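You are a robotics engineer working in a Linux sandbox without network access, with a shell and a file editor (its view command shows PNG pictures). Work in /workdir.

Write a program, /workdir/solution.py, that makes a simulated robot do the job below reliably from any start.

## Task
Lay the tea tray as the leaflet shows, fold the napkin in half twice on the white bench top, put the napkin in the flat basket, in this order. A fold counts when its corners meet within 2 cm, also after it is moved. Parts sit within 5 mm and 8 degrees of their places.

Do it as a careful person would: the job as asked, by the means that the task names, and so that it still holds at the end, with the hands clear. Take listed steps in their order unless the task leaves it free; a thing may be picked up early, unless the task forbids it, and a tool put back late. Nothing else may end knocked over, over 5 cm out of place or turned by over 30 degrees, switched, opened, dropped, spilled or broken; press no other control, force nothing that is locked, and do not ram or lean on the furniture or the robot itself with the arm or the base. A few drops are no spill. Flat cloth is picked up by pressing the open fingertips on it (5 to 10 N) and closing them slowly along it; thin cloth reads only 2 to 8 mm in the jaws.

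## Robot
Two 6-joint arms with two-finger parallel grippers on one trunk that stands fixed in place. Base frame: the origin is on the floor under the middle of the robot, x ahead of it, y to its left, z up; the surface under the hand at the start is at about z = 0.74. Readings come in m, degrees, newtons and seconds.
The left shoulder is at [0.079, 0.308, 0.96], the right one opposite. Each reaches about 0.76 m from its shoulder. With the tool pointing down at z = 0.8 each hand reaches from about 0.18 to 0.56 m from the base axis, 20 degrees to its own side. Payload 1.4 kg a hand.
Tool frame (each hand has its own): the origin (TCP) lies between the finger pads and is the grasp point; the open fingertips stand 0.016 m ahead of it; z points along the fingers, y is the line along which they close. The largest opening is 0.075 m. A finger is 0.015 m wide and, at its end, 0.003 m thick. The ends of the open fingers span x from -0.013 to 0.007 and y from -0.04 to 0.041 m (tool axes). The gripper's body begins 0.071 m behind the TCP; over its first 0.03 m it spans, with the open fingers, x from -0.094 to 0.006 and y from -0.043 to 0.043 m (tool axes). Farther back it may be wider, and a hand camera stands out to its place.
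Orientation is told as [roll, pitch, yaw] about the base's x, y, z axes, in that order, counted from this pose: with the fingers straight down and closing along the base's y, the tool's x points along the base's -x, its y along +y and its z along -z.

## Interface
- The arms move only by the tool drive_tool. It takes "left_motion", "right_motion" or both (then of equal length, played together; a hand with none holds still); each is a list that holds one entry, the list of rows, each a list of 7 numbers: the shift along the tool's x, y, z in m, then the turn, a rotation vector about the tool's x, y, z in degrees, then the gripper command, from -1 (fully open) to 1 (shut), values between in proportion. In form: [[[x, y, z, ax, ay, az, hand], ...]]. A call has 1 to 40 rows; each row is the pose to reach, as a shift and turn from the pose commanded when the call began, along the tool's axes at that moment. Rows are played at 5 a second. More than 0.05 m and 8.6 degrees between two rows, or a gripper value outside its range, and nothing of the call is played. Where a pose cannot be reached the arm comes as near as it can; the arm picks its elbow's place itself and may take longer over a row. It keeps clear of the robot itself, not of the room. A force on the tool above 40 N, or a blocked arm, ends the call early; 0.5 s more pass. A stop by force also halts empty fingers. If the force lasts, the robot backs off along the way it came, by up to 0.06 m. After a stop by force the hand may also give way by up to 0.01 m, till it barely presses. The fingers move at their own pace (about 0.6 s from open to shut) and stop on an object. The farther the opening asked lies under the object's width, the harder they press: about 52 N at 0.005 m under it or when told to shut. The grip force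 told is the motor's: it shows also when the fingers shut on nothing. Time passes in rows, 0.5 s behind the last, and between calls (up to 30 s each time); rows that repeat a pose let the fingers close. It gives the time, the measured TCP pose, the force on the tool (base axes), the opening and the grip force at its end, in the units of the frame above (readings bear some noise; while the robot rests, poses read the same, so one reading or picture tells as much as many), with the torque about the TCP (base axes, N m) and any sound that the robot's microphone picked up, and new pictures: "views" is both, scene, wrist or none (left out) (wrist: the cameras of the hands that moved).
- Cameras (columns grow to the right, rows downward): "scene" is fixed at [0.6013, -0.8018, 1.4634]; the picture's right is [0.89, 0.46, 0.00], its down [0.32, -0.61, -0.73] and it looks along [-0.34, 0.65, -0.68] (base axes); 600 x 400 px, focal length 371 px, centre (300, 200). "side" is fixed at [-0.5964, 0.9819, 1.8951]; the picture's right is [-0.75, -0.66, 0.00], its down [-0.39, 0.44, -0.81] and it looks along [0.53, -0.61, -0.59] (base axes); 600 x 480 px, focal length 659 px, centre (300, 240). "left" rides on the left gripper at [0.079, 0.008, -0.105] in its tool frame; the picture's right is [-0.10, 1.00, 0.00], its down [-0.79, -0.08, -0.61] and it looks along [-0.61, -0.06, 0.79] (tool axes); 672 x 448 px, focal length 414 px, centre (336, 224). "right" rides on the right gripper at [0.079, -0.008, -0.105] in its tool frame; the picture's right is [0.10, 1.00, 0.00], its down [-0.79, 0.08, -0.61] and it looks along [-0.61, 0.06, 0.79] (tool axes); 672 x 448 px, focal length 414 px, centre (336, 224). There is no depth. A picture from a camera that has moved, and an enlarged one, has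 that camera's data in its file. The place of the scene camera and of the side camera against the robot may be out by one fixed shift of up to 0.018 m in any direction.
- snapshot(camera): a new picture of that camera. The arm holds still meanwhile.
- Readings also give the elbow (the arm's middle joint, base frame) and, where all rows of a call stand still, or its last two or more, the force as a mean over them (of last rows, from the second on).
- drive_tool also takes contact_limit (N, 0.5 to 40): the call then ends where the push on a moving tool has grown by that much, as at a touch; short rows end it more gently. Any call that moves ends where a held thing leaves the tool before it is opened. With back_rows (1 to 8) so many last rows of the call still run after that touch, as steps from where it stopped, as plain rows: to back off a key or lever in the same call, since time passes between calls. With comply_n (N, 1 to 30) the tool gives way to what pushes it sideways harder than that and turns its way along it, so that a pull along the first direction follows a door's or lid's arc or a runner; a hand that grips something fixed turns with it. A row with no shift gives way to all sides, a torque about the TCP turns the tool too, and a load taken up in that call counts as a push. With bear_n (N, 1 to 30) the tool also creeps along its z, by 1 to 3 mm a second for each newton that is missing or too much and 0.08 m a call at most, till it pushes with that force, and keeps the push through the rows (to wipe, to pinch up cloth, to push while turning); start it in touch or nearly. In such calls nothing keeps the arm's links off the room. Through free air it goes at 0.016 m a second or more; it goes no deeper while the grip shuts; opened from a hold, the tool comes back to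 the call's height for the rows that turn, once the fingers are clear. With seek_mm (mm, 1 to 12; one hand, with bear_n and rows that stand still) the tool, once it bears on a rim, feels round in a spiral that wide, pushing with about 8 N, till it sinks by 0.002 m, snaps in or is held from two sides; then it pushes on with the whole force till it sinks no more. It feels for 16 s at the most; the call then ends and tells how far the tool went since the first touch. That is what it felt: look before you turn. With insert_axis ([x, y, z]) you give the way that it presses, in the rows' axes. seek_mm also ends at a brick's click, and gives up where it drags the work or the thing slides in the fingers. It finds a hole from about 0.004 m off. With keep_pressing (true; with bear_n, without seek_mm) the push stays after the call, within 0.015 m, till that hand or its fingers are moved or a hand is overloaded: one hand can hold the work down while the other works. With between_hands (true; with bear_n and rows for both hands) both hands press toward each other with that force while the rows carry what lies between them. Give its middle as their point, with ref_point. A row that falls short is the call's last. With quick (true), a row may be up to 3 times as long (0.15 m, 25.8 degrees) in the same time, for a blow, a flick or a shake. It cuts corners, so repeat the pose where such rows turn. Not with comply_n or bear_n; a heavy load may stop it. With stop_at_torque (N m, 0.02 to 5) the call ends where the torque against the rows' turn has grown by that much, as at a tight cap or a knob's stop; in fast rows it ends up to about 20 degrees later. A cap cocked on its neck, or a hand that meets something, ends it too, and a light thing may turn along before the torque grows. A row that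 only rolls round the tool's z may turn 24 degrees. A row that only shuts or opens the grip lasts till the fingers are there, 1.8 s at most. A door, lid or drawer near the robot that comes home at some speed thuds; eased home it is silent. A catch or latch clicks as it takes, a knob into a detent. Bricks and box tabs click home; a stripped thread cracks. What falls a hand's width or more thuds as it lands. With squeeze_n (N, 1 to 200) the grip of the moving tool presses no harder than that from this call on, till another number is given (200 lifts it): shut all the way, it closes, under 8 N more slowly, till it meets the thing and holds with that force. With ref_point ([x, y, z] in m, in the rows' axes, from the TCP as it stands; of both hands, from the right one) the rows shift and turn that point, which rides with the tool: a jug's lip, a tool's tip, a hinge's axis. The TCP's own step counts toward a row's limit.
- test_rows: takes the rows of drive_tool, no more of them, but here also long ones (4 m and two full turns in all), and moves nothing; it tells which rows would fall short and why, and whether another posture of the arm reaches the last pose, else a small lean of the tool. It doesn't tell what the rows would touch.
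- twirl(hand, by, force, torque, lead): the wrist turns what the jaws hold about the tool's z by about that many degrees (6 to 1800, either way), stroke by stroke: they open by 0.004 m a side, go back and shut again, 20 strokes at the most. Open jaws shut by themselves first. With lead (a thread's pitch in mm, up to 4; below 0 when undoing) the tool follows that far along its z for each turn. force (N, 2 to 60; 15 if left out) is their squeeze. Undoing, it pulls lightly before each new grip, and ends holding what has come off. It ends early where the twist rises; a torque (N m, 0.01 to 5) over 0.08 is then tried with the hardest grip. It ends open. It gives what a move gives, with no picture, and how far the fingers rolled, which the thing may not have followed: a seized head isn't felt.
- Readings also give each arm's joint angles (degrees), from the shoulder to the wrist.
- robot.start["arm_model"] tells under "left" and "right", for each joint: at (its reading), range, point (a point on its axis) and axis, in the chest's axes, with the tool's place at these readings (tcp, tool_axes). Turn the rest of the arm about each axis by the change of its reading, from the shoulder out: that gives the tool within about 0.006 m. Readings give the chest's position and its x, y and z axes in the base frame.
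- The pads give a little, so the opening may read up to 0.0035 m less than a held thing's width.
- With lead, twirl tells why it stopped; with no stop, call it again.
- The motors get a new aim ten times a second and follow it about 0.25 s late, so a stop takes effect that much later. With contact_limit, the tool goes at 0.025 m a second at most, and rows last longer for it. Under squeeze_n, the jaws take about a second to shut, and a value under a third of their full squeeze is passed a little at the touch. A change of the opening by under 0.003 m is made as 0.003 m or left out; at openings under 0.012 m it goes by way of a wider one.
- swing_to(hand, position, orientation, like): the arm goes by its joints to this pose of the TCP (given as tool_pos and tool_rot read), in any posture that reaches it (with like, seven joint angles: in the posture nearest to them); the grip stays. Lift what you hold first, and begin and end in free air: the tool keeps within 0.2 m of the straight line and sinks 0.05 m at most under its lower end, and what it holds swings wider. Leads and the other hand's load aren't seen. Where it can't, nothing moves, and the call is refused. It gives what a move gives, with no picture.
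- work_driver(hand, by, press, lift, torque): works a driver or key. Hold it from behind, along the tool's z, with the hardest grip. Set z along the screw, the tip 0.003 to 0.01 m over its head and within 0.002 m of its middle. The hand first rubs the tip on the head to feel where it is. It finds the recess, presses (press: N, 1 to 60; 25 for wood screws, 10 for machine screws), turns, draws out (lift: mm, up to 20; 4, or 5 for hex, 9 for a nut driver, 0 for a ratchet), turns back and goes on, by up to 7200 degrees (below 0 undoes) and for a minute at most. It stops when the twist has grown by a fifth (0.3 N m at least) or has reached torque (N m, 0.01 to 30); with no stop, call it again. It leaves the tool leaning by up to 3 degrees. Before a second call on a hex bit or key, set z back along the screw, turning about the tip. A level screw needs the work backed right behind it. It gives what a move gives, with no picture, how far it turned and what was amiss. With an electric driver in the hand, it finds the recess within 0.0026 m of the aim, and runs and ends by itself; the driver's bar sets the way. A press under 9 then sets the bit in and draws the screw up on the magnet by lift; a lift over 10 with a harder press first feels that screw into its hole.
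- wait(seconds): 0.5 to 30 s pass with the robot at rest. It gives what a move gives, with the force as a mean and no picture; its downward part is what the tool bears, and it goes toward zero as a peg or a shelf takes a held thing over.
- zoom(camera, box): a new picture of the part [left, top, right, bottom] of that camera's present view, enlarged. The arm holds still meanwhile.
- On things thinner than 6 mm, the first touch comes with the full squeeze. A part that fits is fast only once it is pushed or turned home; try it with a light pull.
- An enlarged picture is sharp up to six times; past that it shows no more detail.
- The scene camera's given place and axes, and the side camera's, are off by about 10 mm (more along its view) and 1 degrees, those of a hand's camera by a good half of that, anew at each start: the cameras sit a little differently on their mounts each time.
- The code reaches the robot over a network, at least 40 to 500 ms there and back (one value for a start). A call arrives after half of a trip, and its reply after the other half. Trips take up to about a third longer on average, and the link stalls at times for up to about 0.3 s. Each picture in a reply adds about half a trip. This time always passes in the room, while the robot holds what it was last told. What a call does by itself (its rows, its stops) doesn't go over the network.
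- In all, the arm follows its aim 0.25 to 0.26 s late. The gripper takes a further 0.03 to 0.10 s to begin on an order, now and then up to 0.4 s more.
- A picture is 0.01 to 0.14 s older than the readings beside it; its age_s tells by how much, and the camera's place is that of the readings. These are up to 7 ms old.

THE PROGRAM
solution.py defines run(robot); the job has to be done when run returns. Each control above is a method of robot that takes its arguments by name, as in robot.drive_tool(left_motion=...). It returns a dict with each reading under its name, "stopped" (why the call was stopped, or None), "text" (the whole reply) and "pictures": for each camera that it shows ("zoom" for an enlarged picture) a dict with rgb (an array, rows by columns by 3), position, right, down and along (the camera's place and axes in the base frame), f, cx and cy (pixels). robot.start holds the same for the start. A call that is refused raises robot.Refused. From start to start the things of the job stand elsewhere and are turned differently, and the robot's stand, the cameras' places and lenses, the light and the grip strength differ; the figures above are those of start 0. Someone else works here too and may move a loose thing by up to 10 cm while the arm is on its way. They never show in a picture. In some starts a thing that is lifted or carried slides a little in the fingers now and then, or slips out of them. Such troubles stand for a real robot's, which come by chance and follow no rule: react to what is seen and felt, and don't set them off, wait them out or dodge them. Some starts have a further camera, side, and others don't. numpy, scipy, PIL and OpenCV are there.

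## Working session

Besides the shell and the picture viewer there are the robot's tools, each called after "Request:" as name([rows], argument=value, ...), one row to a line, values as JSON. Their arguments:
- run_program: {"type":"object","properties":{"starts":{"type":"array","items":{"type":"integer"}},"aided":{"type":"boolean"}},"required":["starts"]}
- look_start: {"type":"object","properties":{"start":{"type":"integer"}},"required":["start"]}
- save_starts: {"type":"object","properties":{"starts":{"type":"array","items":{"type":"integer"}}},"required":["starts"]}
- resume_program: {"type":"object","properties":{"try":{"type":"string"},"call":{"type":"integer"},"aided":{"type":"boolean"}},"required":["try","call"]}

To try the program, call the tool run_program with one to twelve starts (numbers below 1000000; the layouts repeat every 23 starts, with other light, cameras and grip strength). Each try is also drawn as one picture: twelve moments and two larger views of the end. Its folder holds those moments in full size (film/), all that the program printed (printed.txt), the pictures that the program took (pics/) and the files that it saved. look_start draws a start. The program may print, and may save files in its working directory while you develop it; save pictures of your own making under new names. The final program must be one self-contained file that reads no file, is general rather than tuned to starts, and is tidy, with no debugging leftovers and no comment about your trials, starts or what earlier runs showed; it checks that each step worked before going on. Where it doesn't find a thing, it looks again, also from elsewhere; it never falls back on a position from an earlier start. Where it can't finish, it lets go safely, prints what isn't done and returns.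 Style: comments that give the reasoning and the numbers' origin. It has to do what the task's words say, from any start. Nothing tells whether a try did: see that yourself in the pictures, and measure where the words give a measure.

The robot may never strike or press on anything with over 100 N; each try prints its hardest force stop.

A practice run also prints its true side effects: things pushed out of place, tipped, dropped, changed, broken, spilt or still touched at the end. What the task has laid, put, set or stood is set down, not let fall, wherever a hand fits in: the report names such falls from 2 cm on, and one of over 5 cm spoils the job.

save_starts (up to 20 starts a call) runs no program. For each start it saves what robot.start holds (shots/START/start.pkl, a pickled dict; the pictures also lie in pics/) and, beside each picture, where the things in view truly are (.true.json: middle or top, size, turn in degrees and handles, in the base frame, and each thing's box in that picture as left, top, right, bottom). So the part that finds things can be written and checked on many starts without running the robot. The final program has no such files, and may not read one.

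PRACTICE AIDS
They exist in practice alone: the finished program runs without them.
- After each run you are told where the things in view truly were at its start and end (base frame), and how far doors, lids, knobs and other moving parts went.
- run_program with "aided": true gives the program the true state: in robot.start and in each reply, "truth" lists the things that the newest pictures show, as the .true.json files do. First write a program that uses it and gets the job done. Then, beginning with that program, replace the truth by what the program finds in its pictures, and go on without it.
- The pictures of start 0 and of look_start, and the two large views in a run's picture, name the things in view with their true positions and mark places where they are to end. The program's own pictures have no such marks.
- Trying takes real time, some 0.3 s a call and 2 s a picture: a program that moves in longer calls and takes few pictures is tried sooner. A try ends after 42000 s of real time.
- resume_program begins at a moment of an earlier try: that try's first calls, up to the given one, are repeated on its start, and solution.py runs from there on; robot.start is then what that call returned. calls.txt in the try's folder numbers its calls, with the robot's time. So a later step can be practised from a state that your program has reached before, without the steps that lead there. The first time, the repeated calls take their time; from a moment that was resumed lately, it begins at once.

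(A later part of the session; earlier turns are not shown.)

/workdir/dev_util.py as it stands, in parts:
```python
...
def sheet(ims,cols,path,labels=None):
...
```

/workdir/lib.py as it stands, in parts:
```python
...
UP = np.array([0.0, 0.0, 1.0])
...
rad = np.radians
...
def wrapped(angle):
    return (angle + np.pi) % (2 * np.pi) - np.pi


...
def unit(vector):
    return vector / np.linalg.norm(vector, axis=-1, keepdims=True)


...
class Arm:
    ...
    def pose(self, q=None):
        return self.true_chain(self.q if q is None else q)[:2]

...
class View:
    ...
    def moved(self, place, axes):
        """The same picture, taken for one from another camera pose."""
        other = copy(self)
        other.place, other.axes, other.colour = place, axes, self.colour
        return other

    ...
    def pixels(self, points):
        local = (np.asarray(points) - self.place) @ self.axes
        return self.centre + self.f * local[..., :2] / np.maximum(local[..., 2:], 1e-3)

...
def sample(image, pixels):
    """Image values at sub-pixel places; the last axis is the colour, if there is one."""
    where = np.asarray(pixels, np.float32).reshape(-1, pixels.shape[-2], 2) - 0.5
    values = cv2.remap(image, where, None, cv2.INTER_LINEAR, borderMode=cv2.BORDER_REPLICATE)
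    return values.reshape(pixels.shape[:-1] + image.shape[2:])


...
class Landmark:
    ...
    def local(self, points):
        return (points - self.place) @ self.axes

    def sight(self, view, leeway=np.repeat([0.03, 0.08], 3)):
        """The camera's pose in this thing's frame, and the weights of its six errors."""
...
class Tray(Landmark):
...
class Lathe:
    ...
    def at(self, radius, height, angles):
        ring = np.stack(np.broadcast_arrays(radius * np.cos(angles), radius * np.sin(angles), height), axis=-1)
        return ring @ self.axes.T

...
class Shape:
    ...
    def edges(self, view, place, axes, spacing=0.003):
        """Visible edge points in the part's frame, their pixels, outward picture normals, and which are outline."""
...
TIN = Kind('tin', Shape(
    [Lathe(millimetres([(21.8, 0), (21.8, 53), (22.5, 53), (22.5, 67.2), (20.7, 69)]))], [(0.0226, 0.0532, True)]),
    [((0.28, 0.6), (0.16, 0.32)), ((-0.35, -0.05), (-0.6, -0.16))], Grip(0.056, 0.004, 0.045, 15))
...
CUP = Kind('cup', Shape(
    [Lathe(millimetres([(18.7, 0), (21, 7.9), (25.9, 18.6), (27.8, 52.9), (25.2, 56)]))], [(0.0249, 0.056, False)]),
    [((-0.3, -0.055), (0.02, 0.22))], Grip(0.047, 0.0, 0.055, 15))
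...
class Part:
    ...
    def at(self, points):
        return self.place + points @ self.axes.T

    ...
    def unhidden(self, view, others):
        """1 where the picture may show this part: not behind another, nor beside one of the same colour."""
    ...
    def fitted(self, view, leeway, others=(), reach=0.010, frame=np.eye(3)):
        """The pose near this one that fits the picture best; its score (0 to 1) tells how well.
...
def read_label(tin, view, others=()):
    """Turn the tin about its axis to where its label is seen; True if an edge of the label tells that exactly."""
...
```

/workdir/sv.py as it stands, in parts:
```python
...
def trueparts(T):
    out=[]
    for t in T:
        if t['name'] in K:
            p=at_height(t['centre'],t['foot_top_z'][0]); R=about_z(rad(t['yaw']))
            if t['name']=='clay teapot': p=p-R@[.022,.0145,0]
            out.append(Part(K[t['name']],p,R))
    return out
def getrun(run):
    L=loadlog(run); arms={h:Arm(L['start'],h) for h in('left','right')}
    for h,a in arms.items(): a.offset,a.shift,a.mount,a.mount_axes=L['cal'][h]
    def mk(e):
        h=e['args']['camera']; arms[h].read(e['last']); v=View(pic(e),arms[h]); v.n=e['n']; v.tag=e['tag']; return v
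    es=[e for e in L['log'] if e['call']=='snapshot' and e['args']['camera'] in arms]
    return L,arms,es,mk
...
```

```bash
cd /workdir && for s in 100 104 109; do echo == $s; cut -c1-110 runs/014_start$s/trace.txt | grep -v "host\| before" | awk '{printf "%s; ", $0} /CHECK/ {print ""}'; done
```

```text
== 100
54 leaflet 0.5593813 [0.665,0.02,0.74]; 54 HOP teapot left True 1.4 [0.344,0.474,0.748] [(-259, 0), (13, 0)]; 57 look teapot 0.86 [-3.5,1.9,-1.4]; 61 look teapot 0.9 [0.8,1.7,0.6]; 64 grip teapot 0.0585 [-0.2,0.8,-0.5]; 66 load 0.88 [-0.1,-0.1,0.1] [-0.,0.6,0.2]; 68 load 0.95 [0.5,-0.8,0.5] [-0.2,-0.,-0.2]; 68 ring [0.2,0.3,0.3]; 73 load 0.94 [0.4,-0.5,0.6] [-0.2,-0.,0.]; 73 ring [0.9,0.2,0.4]; 81 down [1.8,1.,1.4] [-0.3,-0.1,-0.5]; 84 ring [1.9,1.5,0.6]; 84 CHECK teapot 0.93 [1.3,-0.3,1.3] 0.5 0.0; 
84 HOP strainer right False 1.6 [0.32,-0.01,0.74] [(-1, 16), (44, 16)]; 87 look strainer 0.91 [2.4,-0.8,-4.9]; 91 look strainer 0.87 [0.2,-2.8,1.]; 103 HOP strainer right False 1.6 [0.32,-0.01,0.74] [(0, 16), (45, 16)]; 105 look strainer 0.91 [-0.5,-1.6,-4.5]; 108 look strainer 0.89 [0.7,0.3,0.9]; 113 grip strainer 0.0574 [-5.9,-0.1,-5.8]; 115 load 0.88 [0.3,0.8,-0.8] [-0.4,-0.5,-0.]; 117 load 0.73 [1.,1.4,-0.4] [0.2,-0.3,0.]; 125 down [1.3,0.7,2.] [2.5,2.6,1.5]; 127 HOP strainer left True 0.7 [0.345,0.474,0.78] [(-45, 0), (15, 0)]; 130 look strainer 0.88 [-6.6,-10.8,3.]; 134 look strainer 0.97 [1.9,1.1,0.2]; 139 grip strainer 0.0574 [-0.5,-1.6,-0.2]; 141 load 0.94 [-1.2,-0.7,-0.8] [-1.2,0.3,0.]; 143 load 0.83 [1.2,-0.4,-0.2] [-0.3,-0.6,-0.]; 148 load 0.83 [1.,-0.4,-0.2] [-0.1,-0.3,0.]; 152 down [0.2,-0.1,8.8] [1.4,0.4,1.]; 155 CHECK strainer 1.0 [2.3,-0.,0.1] 0.5 0.0; 
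155 HOP lid right False 1.1 [0.29,-0.04,0.74] [(0, 0), (30, 0)]; 158 look lid 0.95 [0.7,-1.,-4.2]; 161 look lid 1.0 [1.6,-0.6,-0.]; 163 grip lid 0.0148 [-2.4,-0.7,-2.4]; 165 load 1.0 [-0.,1.,0.3] [0.,-1.1,0.]; 167 load 0.96 [0.1,0.6,0.6] [-0.3,0.4,0.]; 175 down [0.7,0.8,0.7] [-0.2,0.5,0.7]; 177 HOP lid left True 1.1 [0.348,0.474,0.811] [(-45, 0), (15, 0)]; 180 look lid 0.97 [-5.9,-9.2,4.5]; 182 look lid 0.98 [-0.4,-0.1,0.1]; 187 grip lid 0.0146 [0.3,0.7,0.7]; 189 load 1.0 [-0.7,-0.6,-0.2] [-1.2,0.2,-0.]; 191 load 0.96 [1.1,-0.6,-0.3] [0.1,-0.2,0.]; 196 load 0.96 [0.8,-0.3,0.4] [-0.3,0.1,-0.]; 202 down [1.4,-0.4,1.2] [2.5,1.8,1.]; 205 CHECK lid 0.89 [2.7,-0.6,-0.6] 1.5 0.0; 
205 HOP tin left False 2.6 [0.44,0.2,0.74] [(5, 32), (5, 32)]; 207 look tin 0.89 [-0.5,-6.2,-1.9]; 210 look tin 0.91 [-0.8,1.,-0.4]; 215 grip tin 0.0443 [-1.2,-1.2,-1.2]; 217 load 0.94 [-0.2,-1.,1.8] [-0.2,0.5,0.]; 219 load 0.92 [0.3,-1.3,0.5] [-0.3,0.,0.]; 227 down [1.9,1.2,2.8] [0.8,0.3,0.3]; 229 HOP tin left True 0.6 [0.386,0.361,0.748] [(5, 0), (-17, 0)]; 231 look tin 0.66 [3.5,0.1,-0.8]; 234 look tin 0.69 [-0.8,-2.,0.6]; 239 grip tin 0.0443 [-0.4,0.4,-1.]; 241 load 0.76 [1.1,-0.8,0.4] [0.3,-0.2,0.]; 243 load 0.99 [0.4,-0.7,0.6] [-0.1,0.1,0.]; 243 ring [-0.1,-1.,1.9]; 245 load 0.99 [0.,-0.8,0.1] [-0.2,0.2,0.]; 245 ring [-0.5,-2.2,3.5]; 253 down [0.8,-0.2,0.1] [0.,-0.2,1.5]; 256 ring [-0.9,-2.6,4.]; 256 CHECK tin 0.96 [-1.9,-0.6,-2.1] 1.5 0.1; 
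256 HOP cup left True 0.6 [0.247,0.482,0.748] [(-16, 0), (14, 0)]; 258 look cup 0.83 [-3.5,2.8,0.9]; 260 look cup 0.84 [0.1,1.3,-0.3]; 262 grip cup 0.0544 [-0.1,0.4,-1.9]; 264 load 0.67 [-0.4,-0.5,-0.7] [-0.1,-0.3,-0.]; 266 load 0.99 [-0.4,-0.8,4.7] [-0.,-1.1,0.]; 266 ring [1.5,2.4,0.4]; 271 load 0.98 [0.9,-0.6,0.] [-0.2,-0.3,0.]; 271 ring [2.3,1.3,0.9]; 278 down [-2.,0.,3.9] [-0.4,-1.4,6.3]; 281 ring [3.5,1.,-1.5]; 281 CHECK cup 0.83 [1.3,-0.8,2.4] 1.6 0.0; 
281 HOP cup right False 0.6 [0.32,-0.01,0.74] [(60, 0), (60, 0)]; 284 look cup 0.77 [4.6,1.6,-2.9]; 287 look cup 0.83 [0.1,-0.9,3.4]; 289 grip cup 0.0544 [0.6,-1.,-2.]; 291 load 0.74 [-0.7,-0.8,-0.9] [1.2,-0.2,-0.]; 293 load 0.99 [1.1,0.9,0.] [0.,-0.6,0.]; 301 down [2.1,2.,3.9] [-0.4,0.4,1.3]; 303 HOP cup left True 0.6 [0.264,0.409,0.748] [(-45, 0), (-30, 0)]; 306 look cup 0.68 [-6.2,-7.1,7.4]; 310 look cup 0.82 [1.3,1.,0.4]; 315 grip cup 0.0542 [0.4,-0.6,-1.8]; 317 load 0.88 [-0.7,-0.7,-0.5] [-1.4,-0.7,-0.]; 319 load 0.97 [0.3,0.1,-0.1] [-0.1,-0.,-0.]; 319 ring [-0.3,0.1,-1.]; 324 load 0.99 [0.5,-0.4,0.1] [-0.,-0.1,-0.]; 324 ring [-0.2,-0.1,-0.4]; 332 down [-2.9,0.2,4.2] [-0.3,-0.4,8.2]; 335 ring [1.7,-2.7,-1.2]; 335 CHECK cup 0.85 [-2.1,-1.9,1.6] 1.8 0.0; 
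335 HOP cup right False 0.6 [0.29,-0.04,0.74] [(60, 0), (60, 0)]; 338 look cup 0.89 [1.2,0.8,-2.9]; 341 look cup 0.89 [-0.5,-2.6,2.6]; 346 grip cup 0.0545 [-1.9,0.4,-3.5]; 348 load 0.81 [-0.3,-0.3,0.9] [0.7,-0.3,0.]; 350 load 0.96 [0.8,0.3,0.3] [-0.4,-0.1,0.]; 358 down [1.7,1.1,3.] [-1.,-1.6,1.4]; 360 HOP cup left True 0.6 [0.281,0.336,0.748] [(-45, 0), (-15, 0)]; 363 look cup 0.68 [-5.9,-4.1,7.1]; 367 look cup 0.78 [1.2,1.,1.3]; 372 grip cup 0.0553 [1.1,-0.6,1.6]; 374 load 0.94 [-0.4,-0.7,-0.2] [-1.6,-0.4,-0.]; 376 load 0.95 [0.5,-0.7,0.5] [-1.3,-0.4,-0.]; 376 ring [0.5,-0.9,0.3]; 379 load 0.95 [0.4,-0.6,-0.1] [-0.2,0.,-0.]; 379 ring [0.2,-1.9,0.1]; 384 down [-0.3,0.2,4.2] [-1.9,1.2,7.3]; 387 ring [1.6,-3.7,-0.5]; 387 CHECK cup 0.86 [5.9,0.6,2.] 5.2 0.0; 
387 HOP cup left True 0.6 [0.281,0.336,0.748] [(-31, 0), (-16, 0)]; 389 look cup 0.7 [-4.,-2.3,2.6]; 393 look cup 0.82 [-1.,0.4,0.4]; 396 grip cup 0.0542 [-1.,1.5,-0.9]; 398 load 0.97 [-0.,-0.4,-0.8] [-0.9,-1.2,0.]; 400 load 0.98 [0.5,-0.7,0.7] [-0.2,-0.,-0.]; 400 ring [0.2,-1.2,0.2]; 405 load 0.97 [-0.4,-1.5,0.] [-1.2,-0.2,-0.]; 405 ring [-0.3,-1.3,0.3]; 410 down [-0.8,0.6,3.4] [0.9,1.,7.2]; 413 ring [0.5,-3.1,0.5]; 413 CHECK cup 0.86 [3.7,-0.6,1.8] 3.7 0.0; 
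413 HOP cup left True 0.6 [0.281,0.336,0.748] [(-30, 0), (-15, 0)]; 415 look cup 0.65 [-2.8,-3.,2.8]; 417 look cup 0.84 [-0.9,0.4,0.2]; 420 grip cup 0.0549 [0.5,-1.6,-0.7]; 422 load 0.96 [0.2,0.2,-0.5] [-0.9,-1.2,-0.]; 424 load 0.97 [0.4,-0.3,0.4] [0.,-0.2,0.]; 424 ring [-0.4,-1.1,0.3]; 429 load 0.96 [0.5,-1.6,0.2] [-1.2,-0.5,-0.]; 429 ring [-0.1,-1.7,0.4]; 436 down [-1.5,1.4,3.5] [-0.2,-0.2,7.6]; 439 ring [0.4,-3.3,0.1]; 439 CHECK cup 0.9 [4.3,0.3,1.9] 4.2 0.0; 
== 104
54 leaflet 0.5924338 [0.678,-0.115,0.74]; 54 HOP teapot left True 3.0 [0.392,0.288,0.748] [(-15, 24), (83, 24)]; 57 look teapot 0.8 [-2.2,-6.1,-0.7]; 61 look teapot 0.17 [9.2,33.3,-1.5]; 71 HOP teapot left False 3.3 [0.41,0.5,0.74] [(-11, 32), (-11, 32)]; 73 look teapot 0.7 [-1.1,-0.6,-0.9]; 75 look teapot 0.75 [0.,-0.2,-0.2]; 78 grip teapot 0.0578 [3.2,-0.7,4.]; 80 load 0.77 [3.7,-0.6,0.1] [-0.1,-1.7,-0.7]; 82 load 0.81 [0.3,0.7,0.5] [0.2,-0.2,0.1]; 89 down [1.5,0.1,0.3] [1.2,1.2,0.4]; 91 HOP teapot left True 1.1 [0.392,0.288,0.748] [(-42, 0), (53, 0)]; 93 look teapot 0.81 [1.1,-1.7,-1.3]; 97 look teapot 0.79 [0.3,0.2,0.5]; 100 grip teapot 0.0587 [-1.,0.3,0.9]; 102 load 0.81 [-0.6,1.2,0.2] [0.3,-0.1,0.3]; 104 load 0.98 [-0.2,-0.4,0.4] [0.2,0.5,0.1]; 104 ring [1.8,0.7,-0.]; 109 load 0.95 [0.5,-0.1,-0.1] [0.,-0.1,-0.1]; 109 ring [2.,-0.3,0.9]; 117 down [3.4,-0.1,1.9] [0.2,0.5,-0.5]; 130 HOP teapot left True 0.7 [0.392,0.288,0.748] [(-8, 0), (-7, 0)]; 132 look teapot 0.88 [0.9,-0.8,0.7]; 136 look teapot 0.92 [0.4,1.4,0.2]; 141 grip teapot 0.058 [-2.,-0.4,-0.6]; 143 load 0.95 [0.6,-0.3,0.6] [0.3,0.3,-0.4]; 145 load 0.94 [0.9,0.1,-0.] [0.1,-0.2,-0.1]; 145 ring [2.7,0.6,-1.2]; 150 load 0.95 [0.9,-0.1,0.2] [0.1,-0.1,-0.]; 150 ring [1.5,0.5,-1.2]; 156 down [2.1,-0.2,1.9] [0.5,-0.3,0.7]; 159 ring [2.2,1.,-1.6]; 159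 CHECK teapot 0.91 [1.1,-0.5,1.7] 0.8 0.0; 
159 HOP strainer right False 0.6 [0.29,-0.04,0.74] [(45, 0), (45, 0)]; 162 look strainer 0.89 [4.7,1.4,-0.5]; 164 look strainer 0.94 [0.8,0.,-0.6]; 169 grip strainer 0.0571 [-0.8,-0.5,-3.3]; 171 load 0.9 [0.2,0.5,1.2] [0.7,-0.4,0.]; 173 load 0.9 [0.,0.7,1.] [-0.4,0.2,0.]; 181 down [0.7,0.6,3.8] [-1.6,-2.7,4.1]; 183 HOP strainer left True 0.6 [0.393,0.288,0.781] [(-46, 0), (-16, 0)]; 186 look strainer 0.9 [-0.9,-7.2,4.3]; 189 look strainer 0.97 [-0.,-0.4,-0.3]; 194 grip strainer 0.0571 [0.7,-0.9,0.5]; 196 load 0.99 [0.5,-0.1,-0.9] [-0.5,-0.5,-0.]; 198 load 0.92 [1.1,0.,-0.3] [0.1,-0.2,0.]; 203 load 0.89 [0.3,0.1,-0.1] [-0.1,0.,0.]; 211 down [-1.1,-0.6,7.8] [1.5,-0.5,0.4]; 214 CHECK strainer 1.0 [-0.2,0.8,-0.2] 0.1 0.0; 
214 HOP lid right False 1.3 [0.32,-0.01,0.74] [(-269, 0), (75, 0)]; 217 look lid 0.85 [2.2,8.6,1.1]; 221 look lid 0.85 [1.,-0.7,1.]; 224 grip lid 0.0148 [-1.,-0.4,-4.3]; 226 load 0.96 [-0.,-1.3,-1.9] [0.2,0.,-0.]; 228 load 1.0 [0.5,0.6,1.3] [0.9,-0.4,-0.]; 236 down [2.3,0.8,6.1] [1.8,3.4,6.1]; 238 HOP lid left True 1.1 [0.393,0.288,0.811] [(-45, 0), (-30, 0)]; 241 look lid 0.98 [-1.4,-10.3,3.8]; 244 look lid 1.0 [0.4,-0.,0.6]; 249 grip lid 0.0148 [-3.4,5.2,-2.1]; 251 load 0.98 [1.2,-0.5,-0.2] [-0.6,-1.2,0.]; 253 load 0.76 [0.5,0.1,-0.8] [-0.9,0.2,0.]; 258 load 0.73 [0.7,-0.1,-0.6] [-0.6,-0.3,0.]; 266 down [1.3,-0.2,-0.1] [0.5,-0.1,1.]; 269 CHECK lid 0.71 [1.2,-1.,-0.2] 2.5 0.0; 
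269 HOP tin left True 3.2 [0.425,0.172,0.748] [(28, 24), (68, 24)]; 271 look tin 0.76 [-5.,0.1,-0.9]; 273 look tin 0.89 [-0.4,-0.9,0.1]; 278 grip tin 0.0439 [0.9,0.4,0.2]; 280 load 0.96 [-0.1,-0.1,0.1] [0.4,0.3,-0.]; 282 load 0.91 [0.1,0.2,0.1] [-0.2,-0.1,0.]; 282 ring [-0.1,-1.4,0.8]; 287 load 0.91 [0.9,0.2,0.1] [0.1,-0.1,-0.]; 287 ring [0.3,-0.3,1.3]; 293 down [1.2,-0.4,0.7] [-0.4,-0.8,1.6]; 296 ring [-1.4,-1.2,0.6]; 296 CHECK tin 0.96 [2.,-1.2,1.2] 0.7 0.3; 
296 HOP cup left True 1.0 [0.295,0.303,0.748] [(0, 8), (0, 8)]; 298 look cup 0.82 [-0.7,-0.,0.6]; 302 look cup 0.9 [0.4,-0.1,-0.5]; 307 grip cup 0.054 [-1.1,-0.8,-3.6]; 309 load 0.84 [-1.4,0.,4.2] [-0.4,-1.2,-0.]; 311 load 0.98 [0.6,-0.6,0.3] [-0.3,-0.,-0.]; 311 ring [3.,0.2,-0.2]; 316 load 0.91 [0.1,0.2,0.4] [0.6,0.1,-0.]; 316 ring [2.6,-0.,-0.3]; 324 down [-5.4,-0.3,3.6] [-3.8,0.4,8.5]; 327 ring [2.8,0.1,-0.8]; 327 CHECK cup 0.88 [-1.6,-0.9,5.4] 1.7 0.0; 
327 HOP cup right False 0.9 [0.29,-0.04,0.74] [(-105, 0), (29, 0)]; 330 look cup 0.8 [2.,1.2,0.8]; 334 look cup 0.8 [1.2,1.,3.5]; 339 grip cup 0.0549 [0.3,0.6,3.2]; 341 load 0.93 [-0.6,-0.2,-1.3] [-0.4,0.5,-0.]; 343 load 0.93 [0.2,0.7,1.] [-0.1,-0.3,-0.]; 351 down [-0.9,-0.5,7.3] [-1.,-0.6,10.]; 353 HOP cup left True 0.5 [0.307,0.229,0.748] [(-46, 0), (-31, 0)]; 356 look cup 0.74 [-2.,-7.9,9.]; 360 look cup 0.82 [-0.2,-0.2,-0.4]; 363 grip cup 0.0544 [-0.1,1.7,-3.5]; 365 load 0.87 [0.5,-0.7,-0.7] [-1.4,-0.4,-0.]; 367 load 0.99 [0.2,0.1,0.4] [0.1,0.1,-0.]; 367 ring [2.3,-1.1,-0.6]; 372 load 0.96 [0.2,0.1,-0.2] [-0.1,-0.1,-0.]; 372 ring [1.8,-1.7,-0.9]; 380 down [-0.7,0.8,5.1] [-2.3,-0.1,7.9]; 383 ring [1.9,-2.6,-1.]; 383 CHECK cup 0.92 [2.8,-1.4,4.3] 3.1 0.0; 
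383 HOP cup left True 0.6 [0.307,0.229,0.748] [(-60, 0), (-30, 0)]; 385 look cup 0.72 [-1.2,-1.6,1.8]; 389 look cup 0.81 [-0.2,0.3,-0.5]; 394 grip cup 0.0542 [1.3,-1.2,0.8]; 396 load 0.98 [0.5,-0.5,-0.9] [-1.5,-0.4,-0.]; 398 load 0.92 [0.4,-0.3,-0.5] [-0.1,0.,-0.]; 398 ring [2.,-1.8,-0.9]; 400 load 0.94 [0.4,-0.1,-0.1] [-0.1,-0.,-0.]; 400 ring [1.7,-2.6,-1.]; 406 down [0.3,0.3,4.6] [2.7,0.4,7.2]; 409 ring [1.8,-2.7,-0.8]; 409 CHECK cup 0.88 [4.9,-3.,3.5] 4.1 0.0; 
409 HOP cup left True 0.7 [0.307,0.229,0.748] [(-75, 0), (-30, 0)]; 411 look cup 0.72 [-2.6,-0.5,3.]; 415 look cup 0.86 [-0.5,0.3,-0.4]; 420 grip cup 0.0551 [2.,-1.1,1.1]; 422 load 0.97 [0.4,-0.3,-1.3] [-1.5,0.1,-0.]; 424 load 0.95 [0.4,-0.1,0.1] [0.,-0.,-0.]; 424 ring [1.6,-1.6,-0.8]; 427 load 0.95 [0.9,-0.2,-0.5] [-0.1,-0.4,0.]; 427 ring [1.5,-2.9,-0.9]; 432 down [1.1,0.8,5.] [-1.1,0.6,6.5]; 435 ring [1.7,-2.6,-1.2]; 435 CHECK cup 0.74 [1.8,-0.2,1.6] 0.2 0.0; 
435 HOP cup right False 2.7 [0.29,-0.04,0.74] [(-16, 32), (44, 32)]; 438 look cup 0.83 [1.7,2.1,-1.7]; 441 look cup 0.76 [0.2,0.1,2.5]; 453 HOP cup right False 2.7 [0.29,-0.04,0.74] [(-15, 32), (45, 32)]; 455 look cup 0.81 [-3.8,-2.1,0.4]; 457 look cup 0.74 [-0.1,0.2,-1.5]; 462 grip cup 0.0538 [-3.8,0.6,-6.1]; 464 load 0.94 [0.5,0.4,2.8] [0.1,0.,0.]; 466 load 0.8 [0.1,0.9,0.5] [0.2,0.1,-0.]; 473 down [3.2,4.,3.1] [0.3,-0.7,3.4]; 475 HOP cup left True 0.5 [0.318,0.155,0.748] [(-45, 0), (-45, 0)]; 478 look cup 0.75 [-0.5,-4.1,8.9]; 480 look cup 0.8 [-0.1,-0.9,-0.5]; 482 grip cup 0.0544 [-2.1,0.5,-4.1]; 484 load 0.93 [0.2,-1.1,0.3] [-1.5,-0.4,0.]; 486 load 0.98 [0.4,-0.,-1.] [0.1,0.1,-0.]; 486 ring [1.8,-3.,-0.5]; 490 load 0.93 [1.,-0.1,-0.1] [-0.1,-0.3,0.]; 490 ring [1.2,-4.2,-1.8]; 497 down [-3.1,2.4,6.8] [0.8,-0.6,11.3]; 500 ring [0.5,-6.,-0.5]; 500 CHECK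 cup 0.77 [3.2,-0.9,3.4] 7.1 0.0; 
500 HOP cup left True 0.5 [0.318,0.155,0.748] [(-31, 0), (-31, 0)]; 502 look cup 0.52 [-3.2,0.6,4.3]; 506 look cup 0.71 [-0.6,-0.8,1.2]; 509 grip cup 0.0544 [-1.6,0.6,-2.3]; 511 load 0.81 [2.6,-1.9,-3.] [-0.8,-1.2,0.]; 513 load 0.81 [3.4,-1.9,-3.5] [-3.6,-4.5,-0.]; 513 ring [1.6,-2.,-0.5]; 518 load 0.96 [0.2,0.4,4.1] [-0.6,-0.8,-0.]; 518 ring [1.9,-3.1,-1.9]; 526 down [-0.2,-0.2,5.8] [-2.4,2.8,7.1]; 529 ring [0.5,-3.3,0.9]; 529 CHECK cup 0.95 [6.1,-1.7,2.6] 4.2 0.0; 
529 HOP cup left True 0.4 [0.318,0.155,0.748] [(-31, 0), (-31, 0)]; 531 look cup 0.73 [-2.7,-0.,2.4]; 535 look cup 0.82 [-1.,0.1,0.4]; 540 grip cup 0.0544 [1.4,-0.9,0.4]; 542 load 0.91 [0.1,-0.5,-0.7] [-0.7,-0.2,-0.]; 544 load 0.93 [-0.3,0.5,-1.7] [-0.1,0.2,0.]; 544 ring [1.2,-3.4,-1.]; 549 load 0.97 [0.3,0.4,0.3] [0.1,-0.2,0.]; 549 ring [1.8,-3.,-1.8]; 554 down [-0.1,0.3,6.1] [-0.3,0.6,6.9]; 567 HOP cup left True 0.4 [0.318,0.155,0.748] [(-30, 0), (-30, 0)]; 569 look cup 0.73 [0.4,-0.3,5.1]; 571 look cup 0.89 [-0.4,0.3,-0.]; 575 grip cup 0.0542 [1.,0.7,-0.1]; 577 load 0.95 [0.4,-0.,-1.] [-0.7,-0.7,-0.]; 579 load 0.96 [-0.3,-0.,-0.] [0.1,0.,-0.]; 579 ring [1.5,-2.1,-0.8]; 584 load 0.98 [0.8,0.3,0.1] [0.1,-0.2,0.]; 584 ring [1.1,-3.9,-1.1]; 592 down [0.4,0.,5.3] [-1.8,0.7,5.3]; 595 ring [1.6,-5.,0.3]; 595 CHECK cup 0.78 [0.6,-0.1,0.4] 0.2 0.0; 
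== 109
54 leaflet 0.6187452 [0.712,-0.095,0.74]; 54 HOP teapot left True 2.2 [0.373,0.203,0.748] [(85, 0), (0, 0)]; 57 look teapot 0.84 [-3.6,4.6,-1.6]; 60 look teapot 0.87 [1.9,1.4,1.4]; 63 grip teapot 0.0586 [-0.7,0.1,-0.7]; 65 load 0.85 [0.4,-0.8,-1.3] [-0.1,0.3,-0.]; 67 load 0.94 [0.2,-0.4,0.1] [-0.2,-0.1,-0.2]; 67 ring [0.6,2.4,1.1]; 71 load 0.94 [0.5,-0.5,0.2] [-0.1,-0.,-0.1]; 71 ring [-0.2,1.3,1.1]; 78 down [-0.,0.6,-0.9] [-2.,0.9,-1.4]; 81 ring [1.3,1.,-0.3]; 81 CHECK teapot 0.95 [-0.6,1.3,1.5] 0.2 0.4; 
81 HOP strainer right False 2.6 [0.29,-0.07,0.74] [(29, 32), (44, 32)]; 84 look strainer 0.66 [-2.8,0.1,-4.4]; 88 look strainer 0.68 [4.1,2.5,-3.5]; 93 grip strainer 0.0569 [-1.6,0.1,-3.9]; 95 load 0.78 [-1.5,1.1,1.5] [-1.,2.9,-0.]; 97 load 0.8 [-0.4,0.1,2.2] [1.8,-2.5,-0.]; 105 down [1.3,1.,1.1] [0.7,1.3,1.7]; 107 HOP strainer left True 0.6 [0.372,0.204,0.78] [(-61, 0), (-16, 0)]; 110 look strainer 0.88 [0.6,-8.1,4.6]; 114 look strainer 0.97 [-0.6,-0.3,0.5]; 119 grip strainer 0.0574 [0.,0.4,0.4]; 121 load 0.96 [0.4,-1.3,-0.4] [-1.2,0.3,-0.]; 123 load 0.86 [1.2,-0.8,-0.5] [-0.7,-0.2,-0.]; 128 load 0.86 [0.5,-0.6,0.1] [-0.2,0.,-0.]; 134 down [1.3,1.6,10.6] [1.1,-0.8,2.]; 137 CHECK strainer 1.0 [2.8,-0.8,-0.1] 0.9 0.0; 
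137 HOP lid right False 4.9 [0.29,-0.07,0.74] [(-31, 46), (74, 46)]; 140 look lid 0.82 [2.4,0.2,-5.9]; 144 look lid 0.54 [1.7,-3.9,0.1]; 147 grip lid 0.0149 [2.5,-1.,0.7]; 149 load 0.45 [4.,-1.1,-0.5] [0.1,0.6,0.]; 151 load 0.95 [-0.7,-4.6,3.] [0.9,-1.2,0.]; 158 down [-0.4,0.5,-0.1] [-0.4,-0.6,0.9]; 160 HOP lid left True 1.0 [0.375,0.204,0.811] [(-60, 0), (-45, 0)]; 163 look lid 0.98 [-1.3,-11.,5.6]; 167 look lid 0.98 [0.2,-0.6,0.5]; 171 grip lid 0.0146 [-0.2,0.1,0.4]; 173 load 1.0 [-0.4,0.7,-0.6] [-1.5,-0.1,-0.]; 175 load 0.83 [-0.1,0.1,-0.4] [-0.3,0.5,0.]; 180 load 0.8 [0.8,-0.6,-0.7] [-1.1,-0.9,-0.]; 188 down [1.4,-0.9,1.2] [-0.3,0.1,2.8]; 191 CHECK lid 0.79 [1.4,0.1,-0.3] 1.2 0.0; 
191 HOP tin left True 2.6 [0.389,0.083,0.748] [(-44, 16), (60, 16)]; 193 look tin 0.74 [-7.5,-1.4,-1.6]; 197 look tin 0.85 [-0.5,-3.1,0.4]; 202 grip tin 0.0442 [1.1,-1.7,5.8]; 204 load 0.99 [-0.1,0.1,3.6] [0.,0.2,0.]; 206 load 0.97 [1.5,-0.2,-7.4] [0.2,-1.1,-0.]; 206 ring [-0.2,-0.4,0.]; 211 load 0.99 [1.1,-0.4,0.2] [-0.1,-0.2,0.]; 211 ring [1.7,0.8,0.6]; 217 down [0.8,-0.,0.6] [-1.8,0.6,1.4]; 220 ring [-0.8,0.6,0.5]; 220 CHECK tin 0.97 [2.5,-0.9,1.9] 0.5 0.7; 
220 HOP cup left True 2.2 [0.279,0.232,0.748] [(-1, 24), (-46, 24)]; 222 look cup 0.86 [-1.9,-0.1,-1.3]; 226 look cup 0.84 [0.2,-1.5,1.]; 238 HOP cup left True 2.2 [0.279,0.232,0.748] [(0, 24), (-45, 24)]; 240 look cup 0.85 [-0.8,-2.1,0.1]; 242 look cup 0.88 [0.5,-0.3,-1.4]; 247 grip cup 0.0547 [-1.2,-0.1,0.6]; 249 load 0.86 [-2.1,0.1,2.6] [0.4,-0.9,-0.]; 251 load 0.96 [-0.,-0.4,0.4] [0.1,-0.1,-0.]; 251 ring [-0.2,-1.8,-0.1]; 255 load 0.99 [0.6,-1.,-0.] [-0.2,-0.,-0.]; 255 ring [-0.4,-1.9,0.2]; 261 down [-0.2,0.4,2.7] [-3.,1.1,8.2]; 264 ring [-0.2,-0.2,0.2]; 264 CHECK cup 0.91 [0.5,-0.8,4.4] 1.3 0.0; 
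264 HOP cup right True 1.6 [0.28,0.157,0.748] [(-1, 16), (59, 16)]; 267 look cup 0.71 [0.3,-0.7,-2.9]; 271 look cup 0.8 [-2.,0.3,3.1]; 274 grip cup 0.0547 [0.7,0.5,-1.2]; 276 load 0.85 [0.4,0.2,-0.6] [-0.4,-0.6,0.]; 278 load 0.92 [0.,0.2,0.5] [-0.2,-0.1,0.]; 278 ring [-1.4,4.1,0.7]; 283 load 0.87 [-0.1,0.,0.8] [0.1,-0.2,0.]; 283 ring [-1.,3.4,2.1]; 290 down [-0.6,-0.8,2.3] [-0.6,-1.6,2.1]; 293 ring [-0.5,3.7,0.7]; 293 CHECK cup 0.89 [-1.1,2.8,5.3] 2.9 0.0; 
293 HOP cup right True 2.2 [0.281,0.082,0.748] [(-15, 24), (60, 24)]; 295 look cup 0.76 [-1.5,-2.,-2.]; 299 look cup 0.79 [-0.8,1.8,2.]; 311 HOP cup right True 2.2 [0.281,0.082,0.748] [(-16, 24), (59, 24)]; 313 look cup 0.76 [-1.6,-2.,-1.9]; 316 look cup 0.75 [-1.7,0.2,2.5]; 321 grip cup 0.0542 [0.3,1.,-2.3]; 323 load 0.85 [1.5,-0.7,-0.] [-0.7,-0.4,0.]; 325 load 0.91 [0.3,1.3,-1.2] [-1.3,0.5,0.]; 325 ring [-2.2,3.6,-0.7]; 329 load 0.93 [-0.9,-0.9,2.2] [1.2,-0.7,-0.]; 329 ring [-1.5,3.,0.3]; 333 down [0.2,-0.7,1.6] [0.4,0.9,4.]; 347 HOP cup left True 0.5 [0.281,0.082,0.748] [(-60, 0), (-45, 0)]; 349 look cup 0.76 [-1.7,-0.,13.2]; 351 look cup 0.82 [-0.4,0.1,0.8]; 354 grip cup 0.0535 [1.2,-0.7,-1.]; 356 load 1.0 [0.2,-0.8,0.1] [-1.7,-0.4,-0.]; 358 load 0.98 [-0.,-0.4,0.1] [-0.1,0.,-0.]; 358 ring [0.9,-4.7,0.3]; 362 load 1.0 [0.8,-0.1,-0.6] [-0.,-0.1,0.]; 362 ring [-0.3,-5.1,2.]; 370 down [-0.,0.2,3.9] [0.8,-0.7,5.]; 373 ring [-0.5,-5.1,2.8]; 373 CHECK cup 0.87 [0.,-2.4,0.] 2.6 0.0; 
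```

```bash
cd /workdir && cat >> sv.py <<'E'
def truthat(e,kind,near=None):
    T=[t for t in trueparts(e['r'].get('truth') or e['last']['truth']) if t.kind is kind]
    return min(T,key=lambda t:np.linalg.norm(t.place-near),default=None)
def overlay(v,parts,z=1.):
    im=cv2.resize(v.rgb,None,fx=z,fy=z,interpolation=cv2.INTER_CUBIC)
    for p in parts:
        for u in p.kind.shape.edges(v,p.place,p.axes)[1]: cv2.circle(im,(int(u[0]*z),int(u[1]*z)),1,(255,0,0),-1)
    return im[::-1,::-1]
E
cat > t23.py <<'E'
from sv import *
ims=[];lab=[]
for run,ns,k in (('014_start100',(271,281,287),CUP),('014_start102',(261,341,364),TIN)):
    L,arms,es,mk=getrun(run)
    for e in es:
        if e['n'] in ns:
            v=mk(e); t=truthat(e,k,v.arm.pose(v.q)[0]); p=t.fitted(v,np.array([.005,.005,.005,.01,.01,.001]),reach=.008)
            print(v.n,p.score,(p.place-t.place)*1e3); ims.append(overlay(v,[p])[40:,60:-60]); lab.append(v.n)
sheet(ims,3,'v/a.png',lab)
E
python3 t23.py
```

```text
271 0.9404761904761905 [-0.261  1.307  6.923]
281 0.7786259541984732 [1.085 1.515 6.02 ]
287 0.8320610687022901 [3.231 5.187 0.8  ]
261 0.9024390243902439 [-0.905 -0.147  2.561]
341 0.9272727272727272 [0.319 0.482 2.628]
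364 0.8288288288288288 [-1.262 -1.491  1.767]
```

View /workdir/v/a.png

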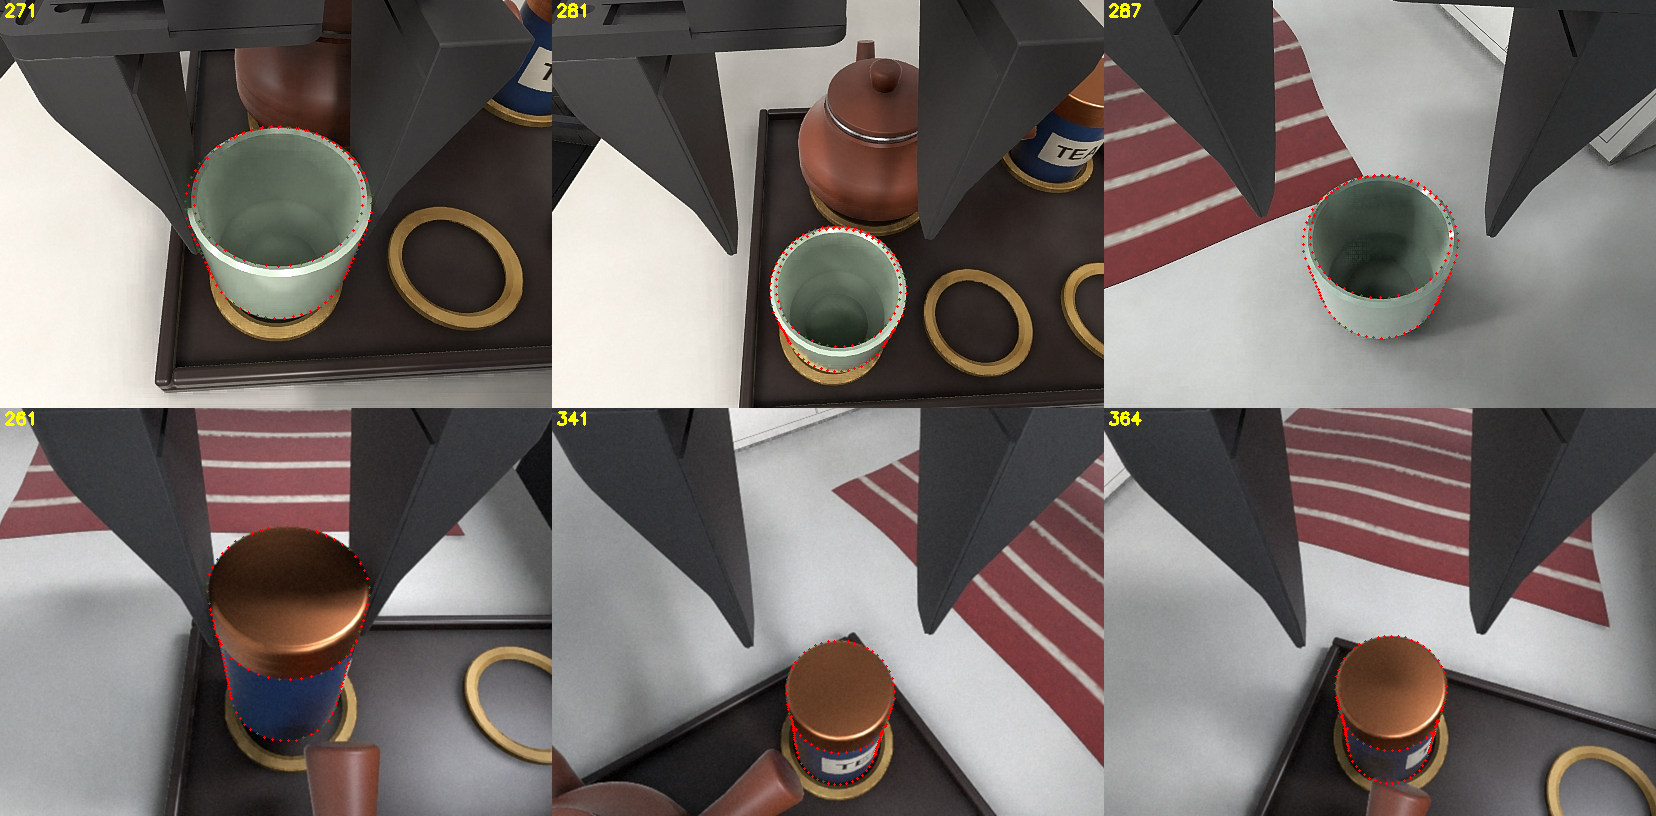

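```bash
cd /workdir && cat > t24.py <<'E'
from sv import *
import re
for s in (102,108,111,112):
    run=f'014_start{s}'; L,arms,es,mk=getrun(run); o=''
    for e in es:
        if e['tag']=='tin':
            v=mk(e); t=truthat(e,TIN,v.arm.pose(v.q)[0])
            if t is None or np.linalg.norm(t.middle-v.place)>.25: continue
            T=trueparts(e['last']['truth']); oth=[p for p in T if p.kind is not TIN]
            p=t.fitted(v,np.array([.005,.005,.005,.01,.01,.001]),oth,reach=.008); ex=read_label(p,v,oth)
            o+=f" {v.n}:{np.degrees(t.yaw):.0f}/{np.degrees(wrapped(p.yaw-t.yaw)):+.0f}{'' if ex else '?'}"
    print(s,o)
E
python3 t24.py; for s in 108 111 112; do echo == $s; grep -A200 -m1 "HOP tin" runs/014_start$s/trace.txt | grep "HOP\|CHECK" | cut -c1-90 | tr '\n' ';'; echo; done
```

```text
102  208:104/+0? 212:104/-0? 226:104/-0? 228:104/-0? 235:103/-0? 237:101/+0? 249:101/-45? 252:101/-40? 259:101/-22? 261:-72/+70? 277:-72/-59? 279:-72/-55? 284:-72/+1 286:-92/-0 291:-92/+0 302:-92/-49 314:-92/-38? 316:-92/-36? 323:-92/-0 325:-92/-0 330:-92/-0 341:-91/-37? 343:-91/-61 346:-91/-61 350:-91/+1 352:-94/+2 357:-93/+0 364:-92/-62 366:-92/-60? 368:-92/-54 372:-92/+3 374:-95/+3 378:-94/-0 388:-89/-68? 390:-89/-64? 393:-89/-56 400:-89/+71?
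108  216:78/-28 224:78/-65? 228:78/-50? 235:78/-29? 237:-64/-0? 253:-64/-1 255:-64/-1 259:-64/+0 261:-94/+1 265:-93/+0 275:-94/-57? 277:-94/-63? 280:-94/-60? 285:-94/+4 287:-99/+3 292:-96/-35 303:-56/-158 305:-56/-0 309:-56/-0 314:-56/+0 316:-93/+0 321:-93/+0 330:-93/-60 332:-93/-64? 334:-93/-55? 341:-93/+1 343:-105/+103? 348:-95/+1 357:-94/-84 359:-94/-61 361:-94/-57 368:-94/+0? 384:-94/-29? 388:-94/-29? 393:-94/-0 395:-93/-1
111  256:-118/+0? 259:-118/+1 273:-118/+1 277:-118/+2 291:-118/+1 295:-118/+2 309:-118/+1 312:-118/+2 319:-117/-1 321:-132/+1 331:-130/-3 334:-130/-2 339:-130/-1 341:-90/-0 346:-90/-0 357:-93/-32? 359:-93/-59 362:-93/-56 366:-92/+2 368:-92/+1 373:-92/+1 384:-91/-62 386:-91/-63? 388:-91/-55? 394:-91/+4 396:-93/+2 399:-91/+0? 407:-89/-92 409:-89/-64? 411:-89/-59 416:-89/+0?
112  185:-13/-29? 193:-13/+0? 196:-13/+0 201:-13/+1 203:-95/+2 208:-96/+2 219:-96/-55 221:-96/-67? 225:-96/-56? 230:-97/+4 232:-97/+2 237:-97/+1 248:-96/-64? 250:-96/-51 253:-96/-48 260:-96/+6 262:-100/+6 267:-100/-0? 276:-91/-65? 278:-91/-56? 282:-91/-55? 289:-91/+74? 305:-91/-30? 307:-91/-29? 314:-91/-0 316:-95/+0 320:-94/-1 331:-94/-30? 333:-94/-59? 337:-94/-59? 344:-94/+2 346:-97/+3 351:-96/+1 359:-96/-55 361:-96/-58? 364:-96/-56? 371:-96/+4 373:-98/+2 378:-97/+1 389:-96/-69?
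== 108
214 HOP tin left True 1.1 [0.346,0.166,0.748] [(-231, 0), (-93, 0)];222 HOP tin left True 1.2 [0.346,0.166,0.748] [(44, 8), (-49, 8)];251 HOP tin left True 1.2 [0.346,0.166,0.748] [(-31, 0), (-123, 0)];275 CHECK tin 0.94 [-0.2,-0.9,-1.2] 0.6 57.5;275 HOP tin left True 0.8 [0.346,0.166,0.748] [(-105, 0), (-49, 0)];303 CHECK tin 0.84 [3.,-0.5,-0.5] 2.2 117.6;303 HOP tin left True 1.7 [0.346,0.166,0.748] [(-31, 0), (86, 0)];330 CHECK tin 0.87 [3.2,1.4,-0.3] 1.5 62.0;330 HOP tin left True 0.9 [0.346,0.166,0.748] [(-95, 0), (-34, 0)];357 CHECK tin 0.93 [0.3,2.6,-0.7] 0.9 85.4;357 HOP tin left True 1.8 [0.346,0.166,0.748] [(-118, 0), (-34, 0)];382 HOP tin left True 1.6 [0.346,0.166,0.748] [(-31, 0), (-123, 0)];
== 111
254 HOP tin left False 4.3 [0.38,0.05,0.74] [(-9, 58), (-9, 58)];271 HOP tin left False 4.3 [0.38,0.05,0.74] [(-16, 58), (-31, 58)];289 HOP tin left False 4.3 [0.38,0.05,0.74] [(-16, 58), (-31, 58)];307 HOP tin left False 4.3 [0.38,0.05,0.74] [(-16, 58), (-31, 58)];329 HOP tin left True 0.6 [0.412,0.209,0.748] [(-72, 0), (-31, 0)];357 CHECK tin 0.98 [0.5,-2.,-2.5] 0.6 35.5;357 HOP tin left True 0.6 [0.412,0.209,0.748] [(-66, 0), (-31, 0)];384 CHECK tin 0.91 [-0.6,2.6,0.] 2.6 67.1;384 HOP tin left True 0.8 [0.412,0.209,0.748] [(-97, 0), (-31, 0)];407 CHECK tin 0.95 [-0.2,2.7,-1.1] 2.7 96.0;407 HOP tin left True 1.9 [0.412,0.209,0.748] [(-111, 0), (-16, 0)];
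== 112
183 HOP tin left True 0.7 [0.363,0.067,0.748] [(48, 0), (-35, 0)];191 HOP tin left True 0.7 [0.363,0.067,0.748] [(14, 0), (-80, 0)];219 CHECK tin 0.95 [0.6,-1.8,0.2] 0.5 56.1;219 HOP tin left True 0.7 [0.363,0.067,0.748] [(-90, 0), (-35, 0)];248 CHECK tin 0.91 [1.,0.7,-0.3] 2.5 73.8;248 HOP tin left True 0.7 [0.363,0.067,0.748] [(-108, 0), (-35, 0)];276 CHECK tin 0.97 [0.,2.7,-0.7] 3.3 89.6;276 HOP tin left True 1.9 [0.363,0.067,0.748] [(-108, 0), (-20, 0)];303 HOP tin left True 1.4 [0.363,0.067,0.748] [(-30, 0), (-124, 0)];331 CHECK tin 0.98 [-2.,0.4,-1.3] 0.9 30.5;331 HOP tin left True 0.5 [0.363,0.067,0.748] [(-65, 0), (-35, 0)];359 CHECK tin 0.95 [-0.8,-1.7,0.7] 0.5 56.4;359 HOP tin left True 0.7 [0.363,0.067,0.748] [(-90, 0), (-35, 0)];389 CHECK tin 0.92 [-0.5,2.,-0.6] 1.1 72.6;
```

```bash
cd /workdir && cat > t25.py <<'E'
from sv import *
obs=[]
for s in (100,104,109):
    run=f'014_start{s}'; L,arms,es,mk=getrun(run); tr=[t for t in L['start']['truth'] if t['name']=='tea tray'][0]
    tray=Tray(*L['marks'][0])
    for e in es:
        if e['tag']=='cup':
            v=mk(e); t=truthat(e,CUP,v.arm.pose(v.q)[0])
            if t is None or np.linalg.norm(t.middle-v.place)>.25 or abs(tray.local(t.place)[:2]).max()>.11: continue
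            T=trueparts(e['last']['truth'])
            if sum(abs(tray.local(p.place)[:2]).max()<.11 for p in T if p.kind is CUP)>2: continue
            try: seen=tray.sight(v, np.array([0.005, 0.005, 0.004, 0.005, 0.005, 0.008])).seen
            except Trouble: continue
            w=v.moved(tray.place+tray.axes@seen.place,tray.axes@seen.axes)
            p=t.fitted(w,np.array([.005,.005,.008,.01,.01,.001]),reach=.008)
            print(s,v.n,round(v.gap,3),'cam',((w.place-v.place)*1e3).round(1),'cup',((p.place-t.place)*1e3).round(1),round(p.score,2)); obs.append((w,t,p))
E
python3 t25.py
```

```text
100 266 0.054 cam [-2.5 -2.2 -0.8] cup [-2.5 -0.6  5.3] 0.94
100 271 0.054 cam [-2.7 -0.7 -1. ] cup [-2.7  0.2  6.1] 0.95
100 281 0.065 cam [-3.8 -2.5  1.4] cup [-2.5  0.4  7.6] 0.79
100 319 0.054 cam [ 0.  -2.6  1.6] cup [-2.1  1.3  6.8] 0.98
100 324 0.054 cam [0.6 0.5 0.6] cup [-1.3  1.6  6.6] 0.97
100 335 0.065 cam [-2.1 -0.4  1.6] cup [-0.9  0.6  6.4] 0.75
104 311 0.054 cam [-1.7  0.3  1. ] cup [-2.8  0.1  4.8] 0.93
104 316 0.054 cam [-1.   0.6  1.3] cup [-2.6 -0.1  5.3] 0.96
104 327 0.065 cam [-2.1 -0.6  1.2] cup [-1.8 -0.4  6.7] 0.88
104 367 0.054 cam [-1.3  0.3  1.2] cup [-1.8  1.3  6. ] 0.95
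104 372 0.054 cam [-1.1  1.2  1.3] cup [-1.8  0.6  5.9] 0.94
104 383 0.065 cam [-2.   1.3  1.3] cup [-0.8  0.   6.6] 0.79
104 385 0.075 cam [-0.4  0.4  3.9] cup [-0.7  0.3  7.5] 0.78
104 389 0.075 cam [-0.5 -0.   3.6] cup [-0.8  0.3  6.9] 0.82
104 396 0.054 cam [-0.5  2.6  1.3] cup [-0.8  1.8  6.4] 0.91
104 398 0.054 cam [-1.1  0.2  1.6] cup [-1.7  0.2  5.7] 0.91
104 400 0.054 cam [-1.4  1.9  1.3] cup [-1.9  0.5  6.2] 0.9
104 409 0.065 cam [-2.1 -0.9  1.4] cup [-1.7  0.6  7.4] 0.79
104 411 0.075 cam [-2.5  0.5  5.7] cup [-1.3  3.   9.7] 0.78
104 415 0.075 cam [-2.1  0.2  5.7] cup [-1.3  2.4  8.9] 0.78
104 422 0.055 cam [0.5 2.4 1.9] cup [-0.4  1.4  6.7] 0.96
104 424 0.055 cam [-1.1 -0.1  1.4] cup [-1.8  1.   6.1] 0.88
104 427 0.055 cam [-1.2  2.   1.3] cup [-1.2  0.1  6.1] 0.85
104 435 0.065 cam [-2.3 -1.4  1.8] cup [-2.5  0.2  7.8] 0.76
109 251 0.055 cam [0.7 1.  0.6] cup [-1.  -0.2  4.8] 0.96
109 255 0.055 cam [0.4 1.4 0.2] cup [-0.5 -0.7  4. ] 0.97
109 264 0.065 cam [-0.2 -0.4 -0.1] cup [-2.   0.2  5.9] 0.88
109 278 0.055 cam [ 0.3 -0.3  1.4] cup [-0.  -2.8  4.7] 0.86
109 283 0.055 cam [ 0.7 -3.  -2.3] cup [ 0.7 -3.5  4. ] 0.82
109 293 0.065 cam [-2.5  0.   0.3] cup [ 0.5 -1.9  6.3] 0.83
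```

```bash
cd /workdir && cat > t26.py <<'E'
from sv import *
ims=[];lab=[]
for s,ns in ((102,(249,261,284,341,343,368,388)),(108,(216,235,292,303,343)),(112,(219,250,289))):
    run=f'014_start{s}'; L,arms,es,mk=getrun(run)
    for e in es:
        if e['n'] in ns:
            v=mk(e); t=truthat(e,TIN,v.arm.pose(v.q)[0]); T=trueparts(e['last']['truth']); oth=[p for p in T if p.kind is not TIN]
            p=t.fitted(v,np.array([.005,.005,.005,.01,.01,.001]),oth,reach=.008)
            a=rad(np.arange(-270,90)); out=np.c_[np.cos(a),np.sin(a),0*a]
            px=v.pixels(p.at(.0218*out[None]+np.linspace(.06,0,90)[:,None,None]*UP))
            im=sample(v.rgb,px).copy(); f=(out@p.axes.T@unit((v.place-p.middle)*[1,1,0])>.45); im[:,~f]//=3; im[sample(p.unhidden(v,oth),px)<.99]//=2
            im[[34,57],::4]=(255,0,0); im[::4,[180-53,180+53]]=(0,255,0)
            ims.append(im); lab.append(v.n)
sheet(ims,3,'v/a.png',lab)
E
python3 t26.py
```

```text
(no output)
```

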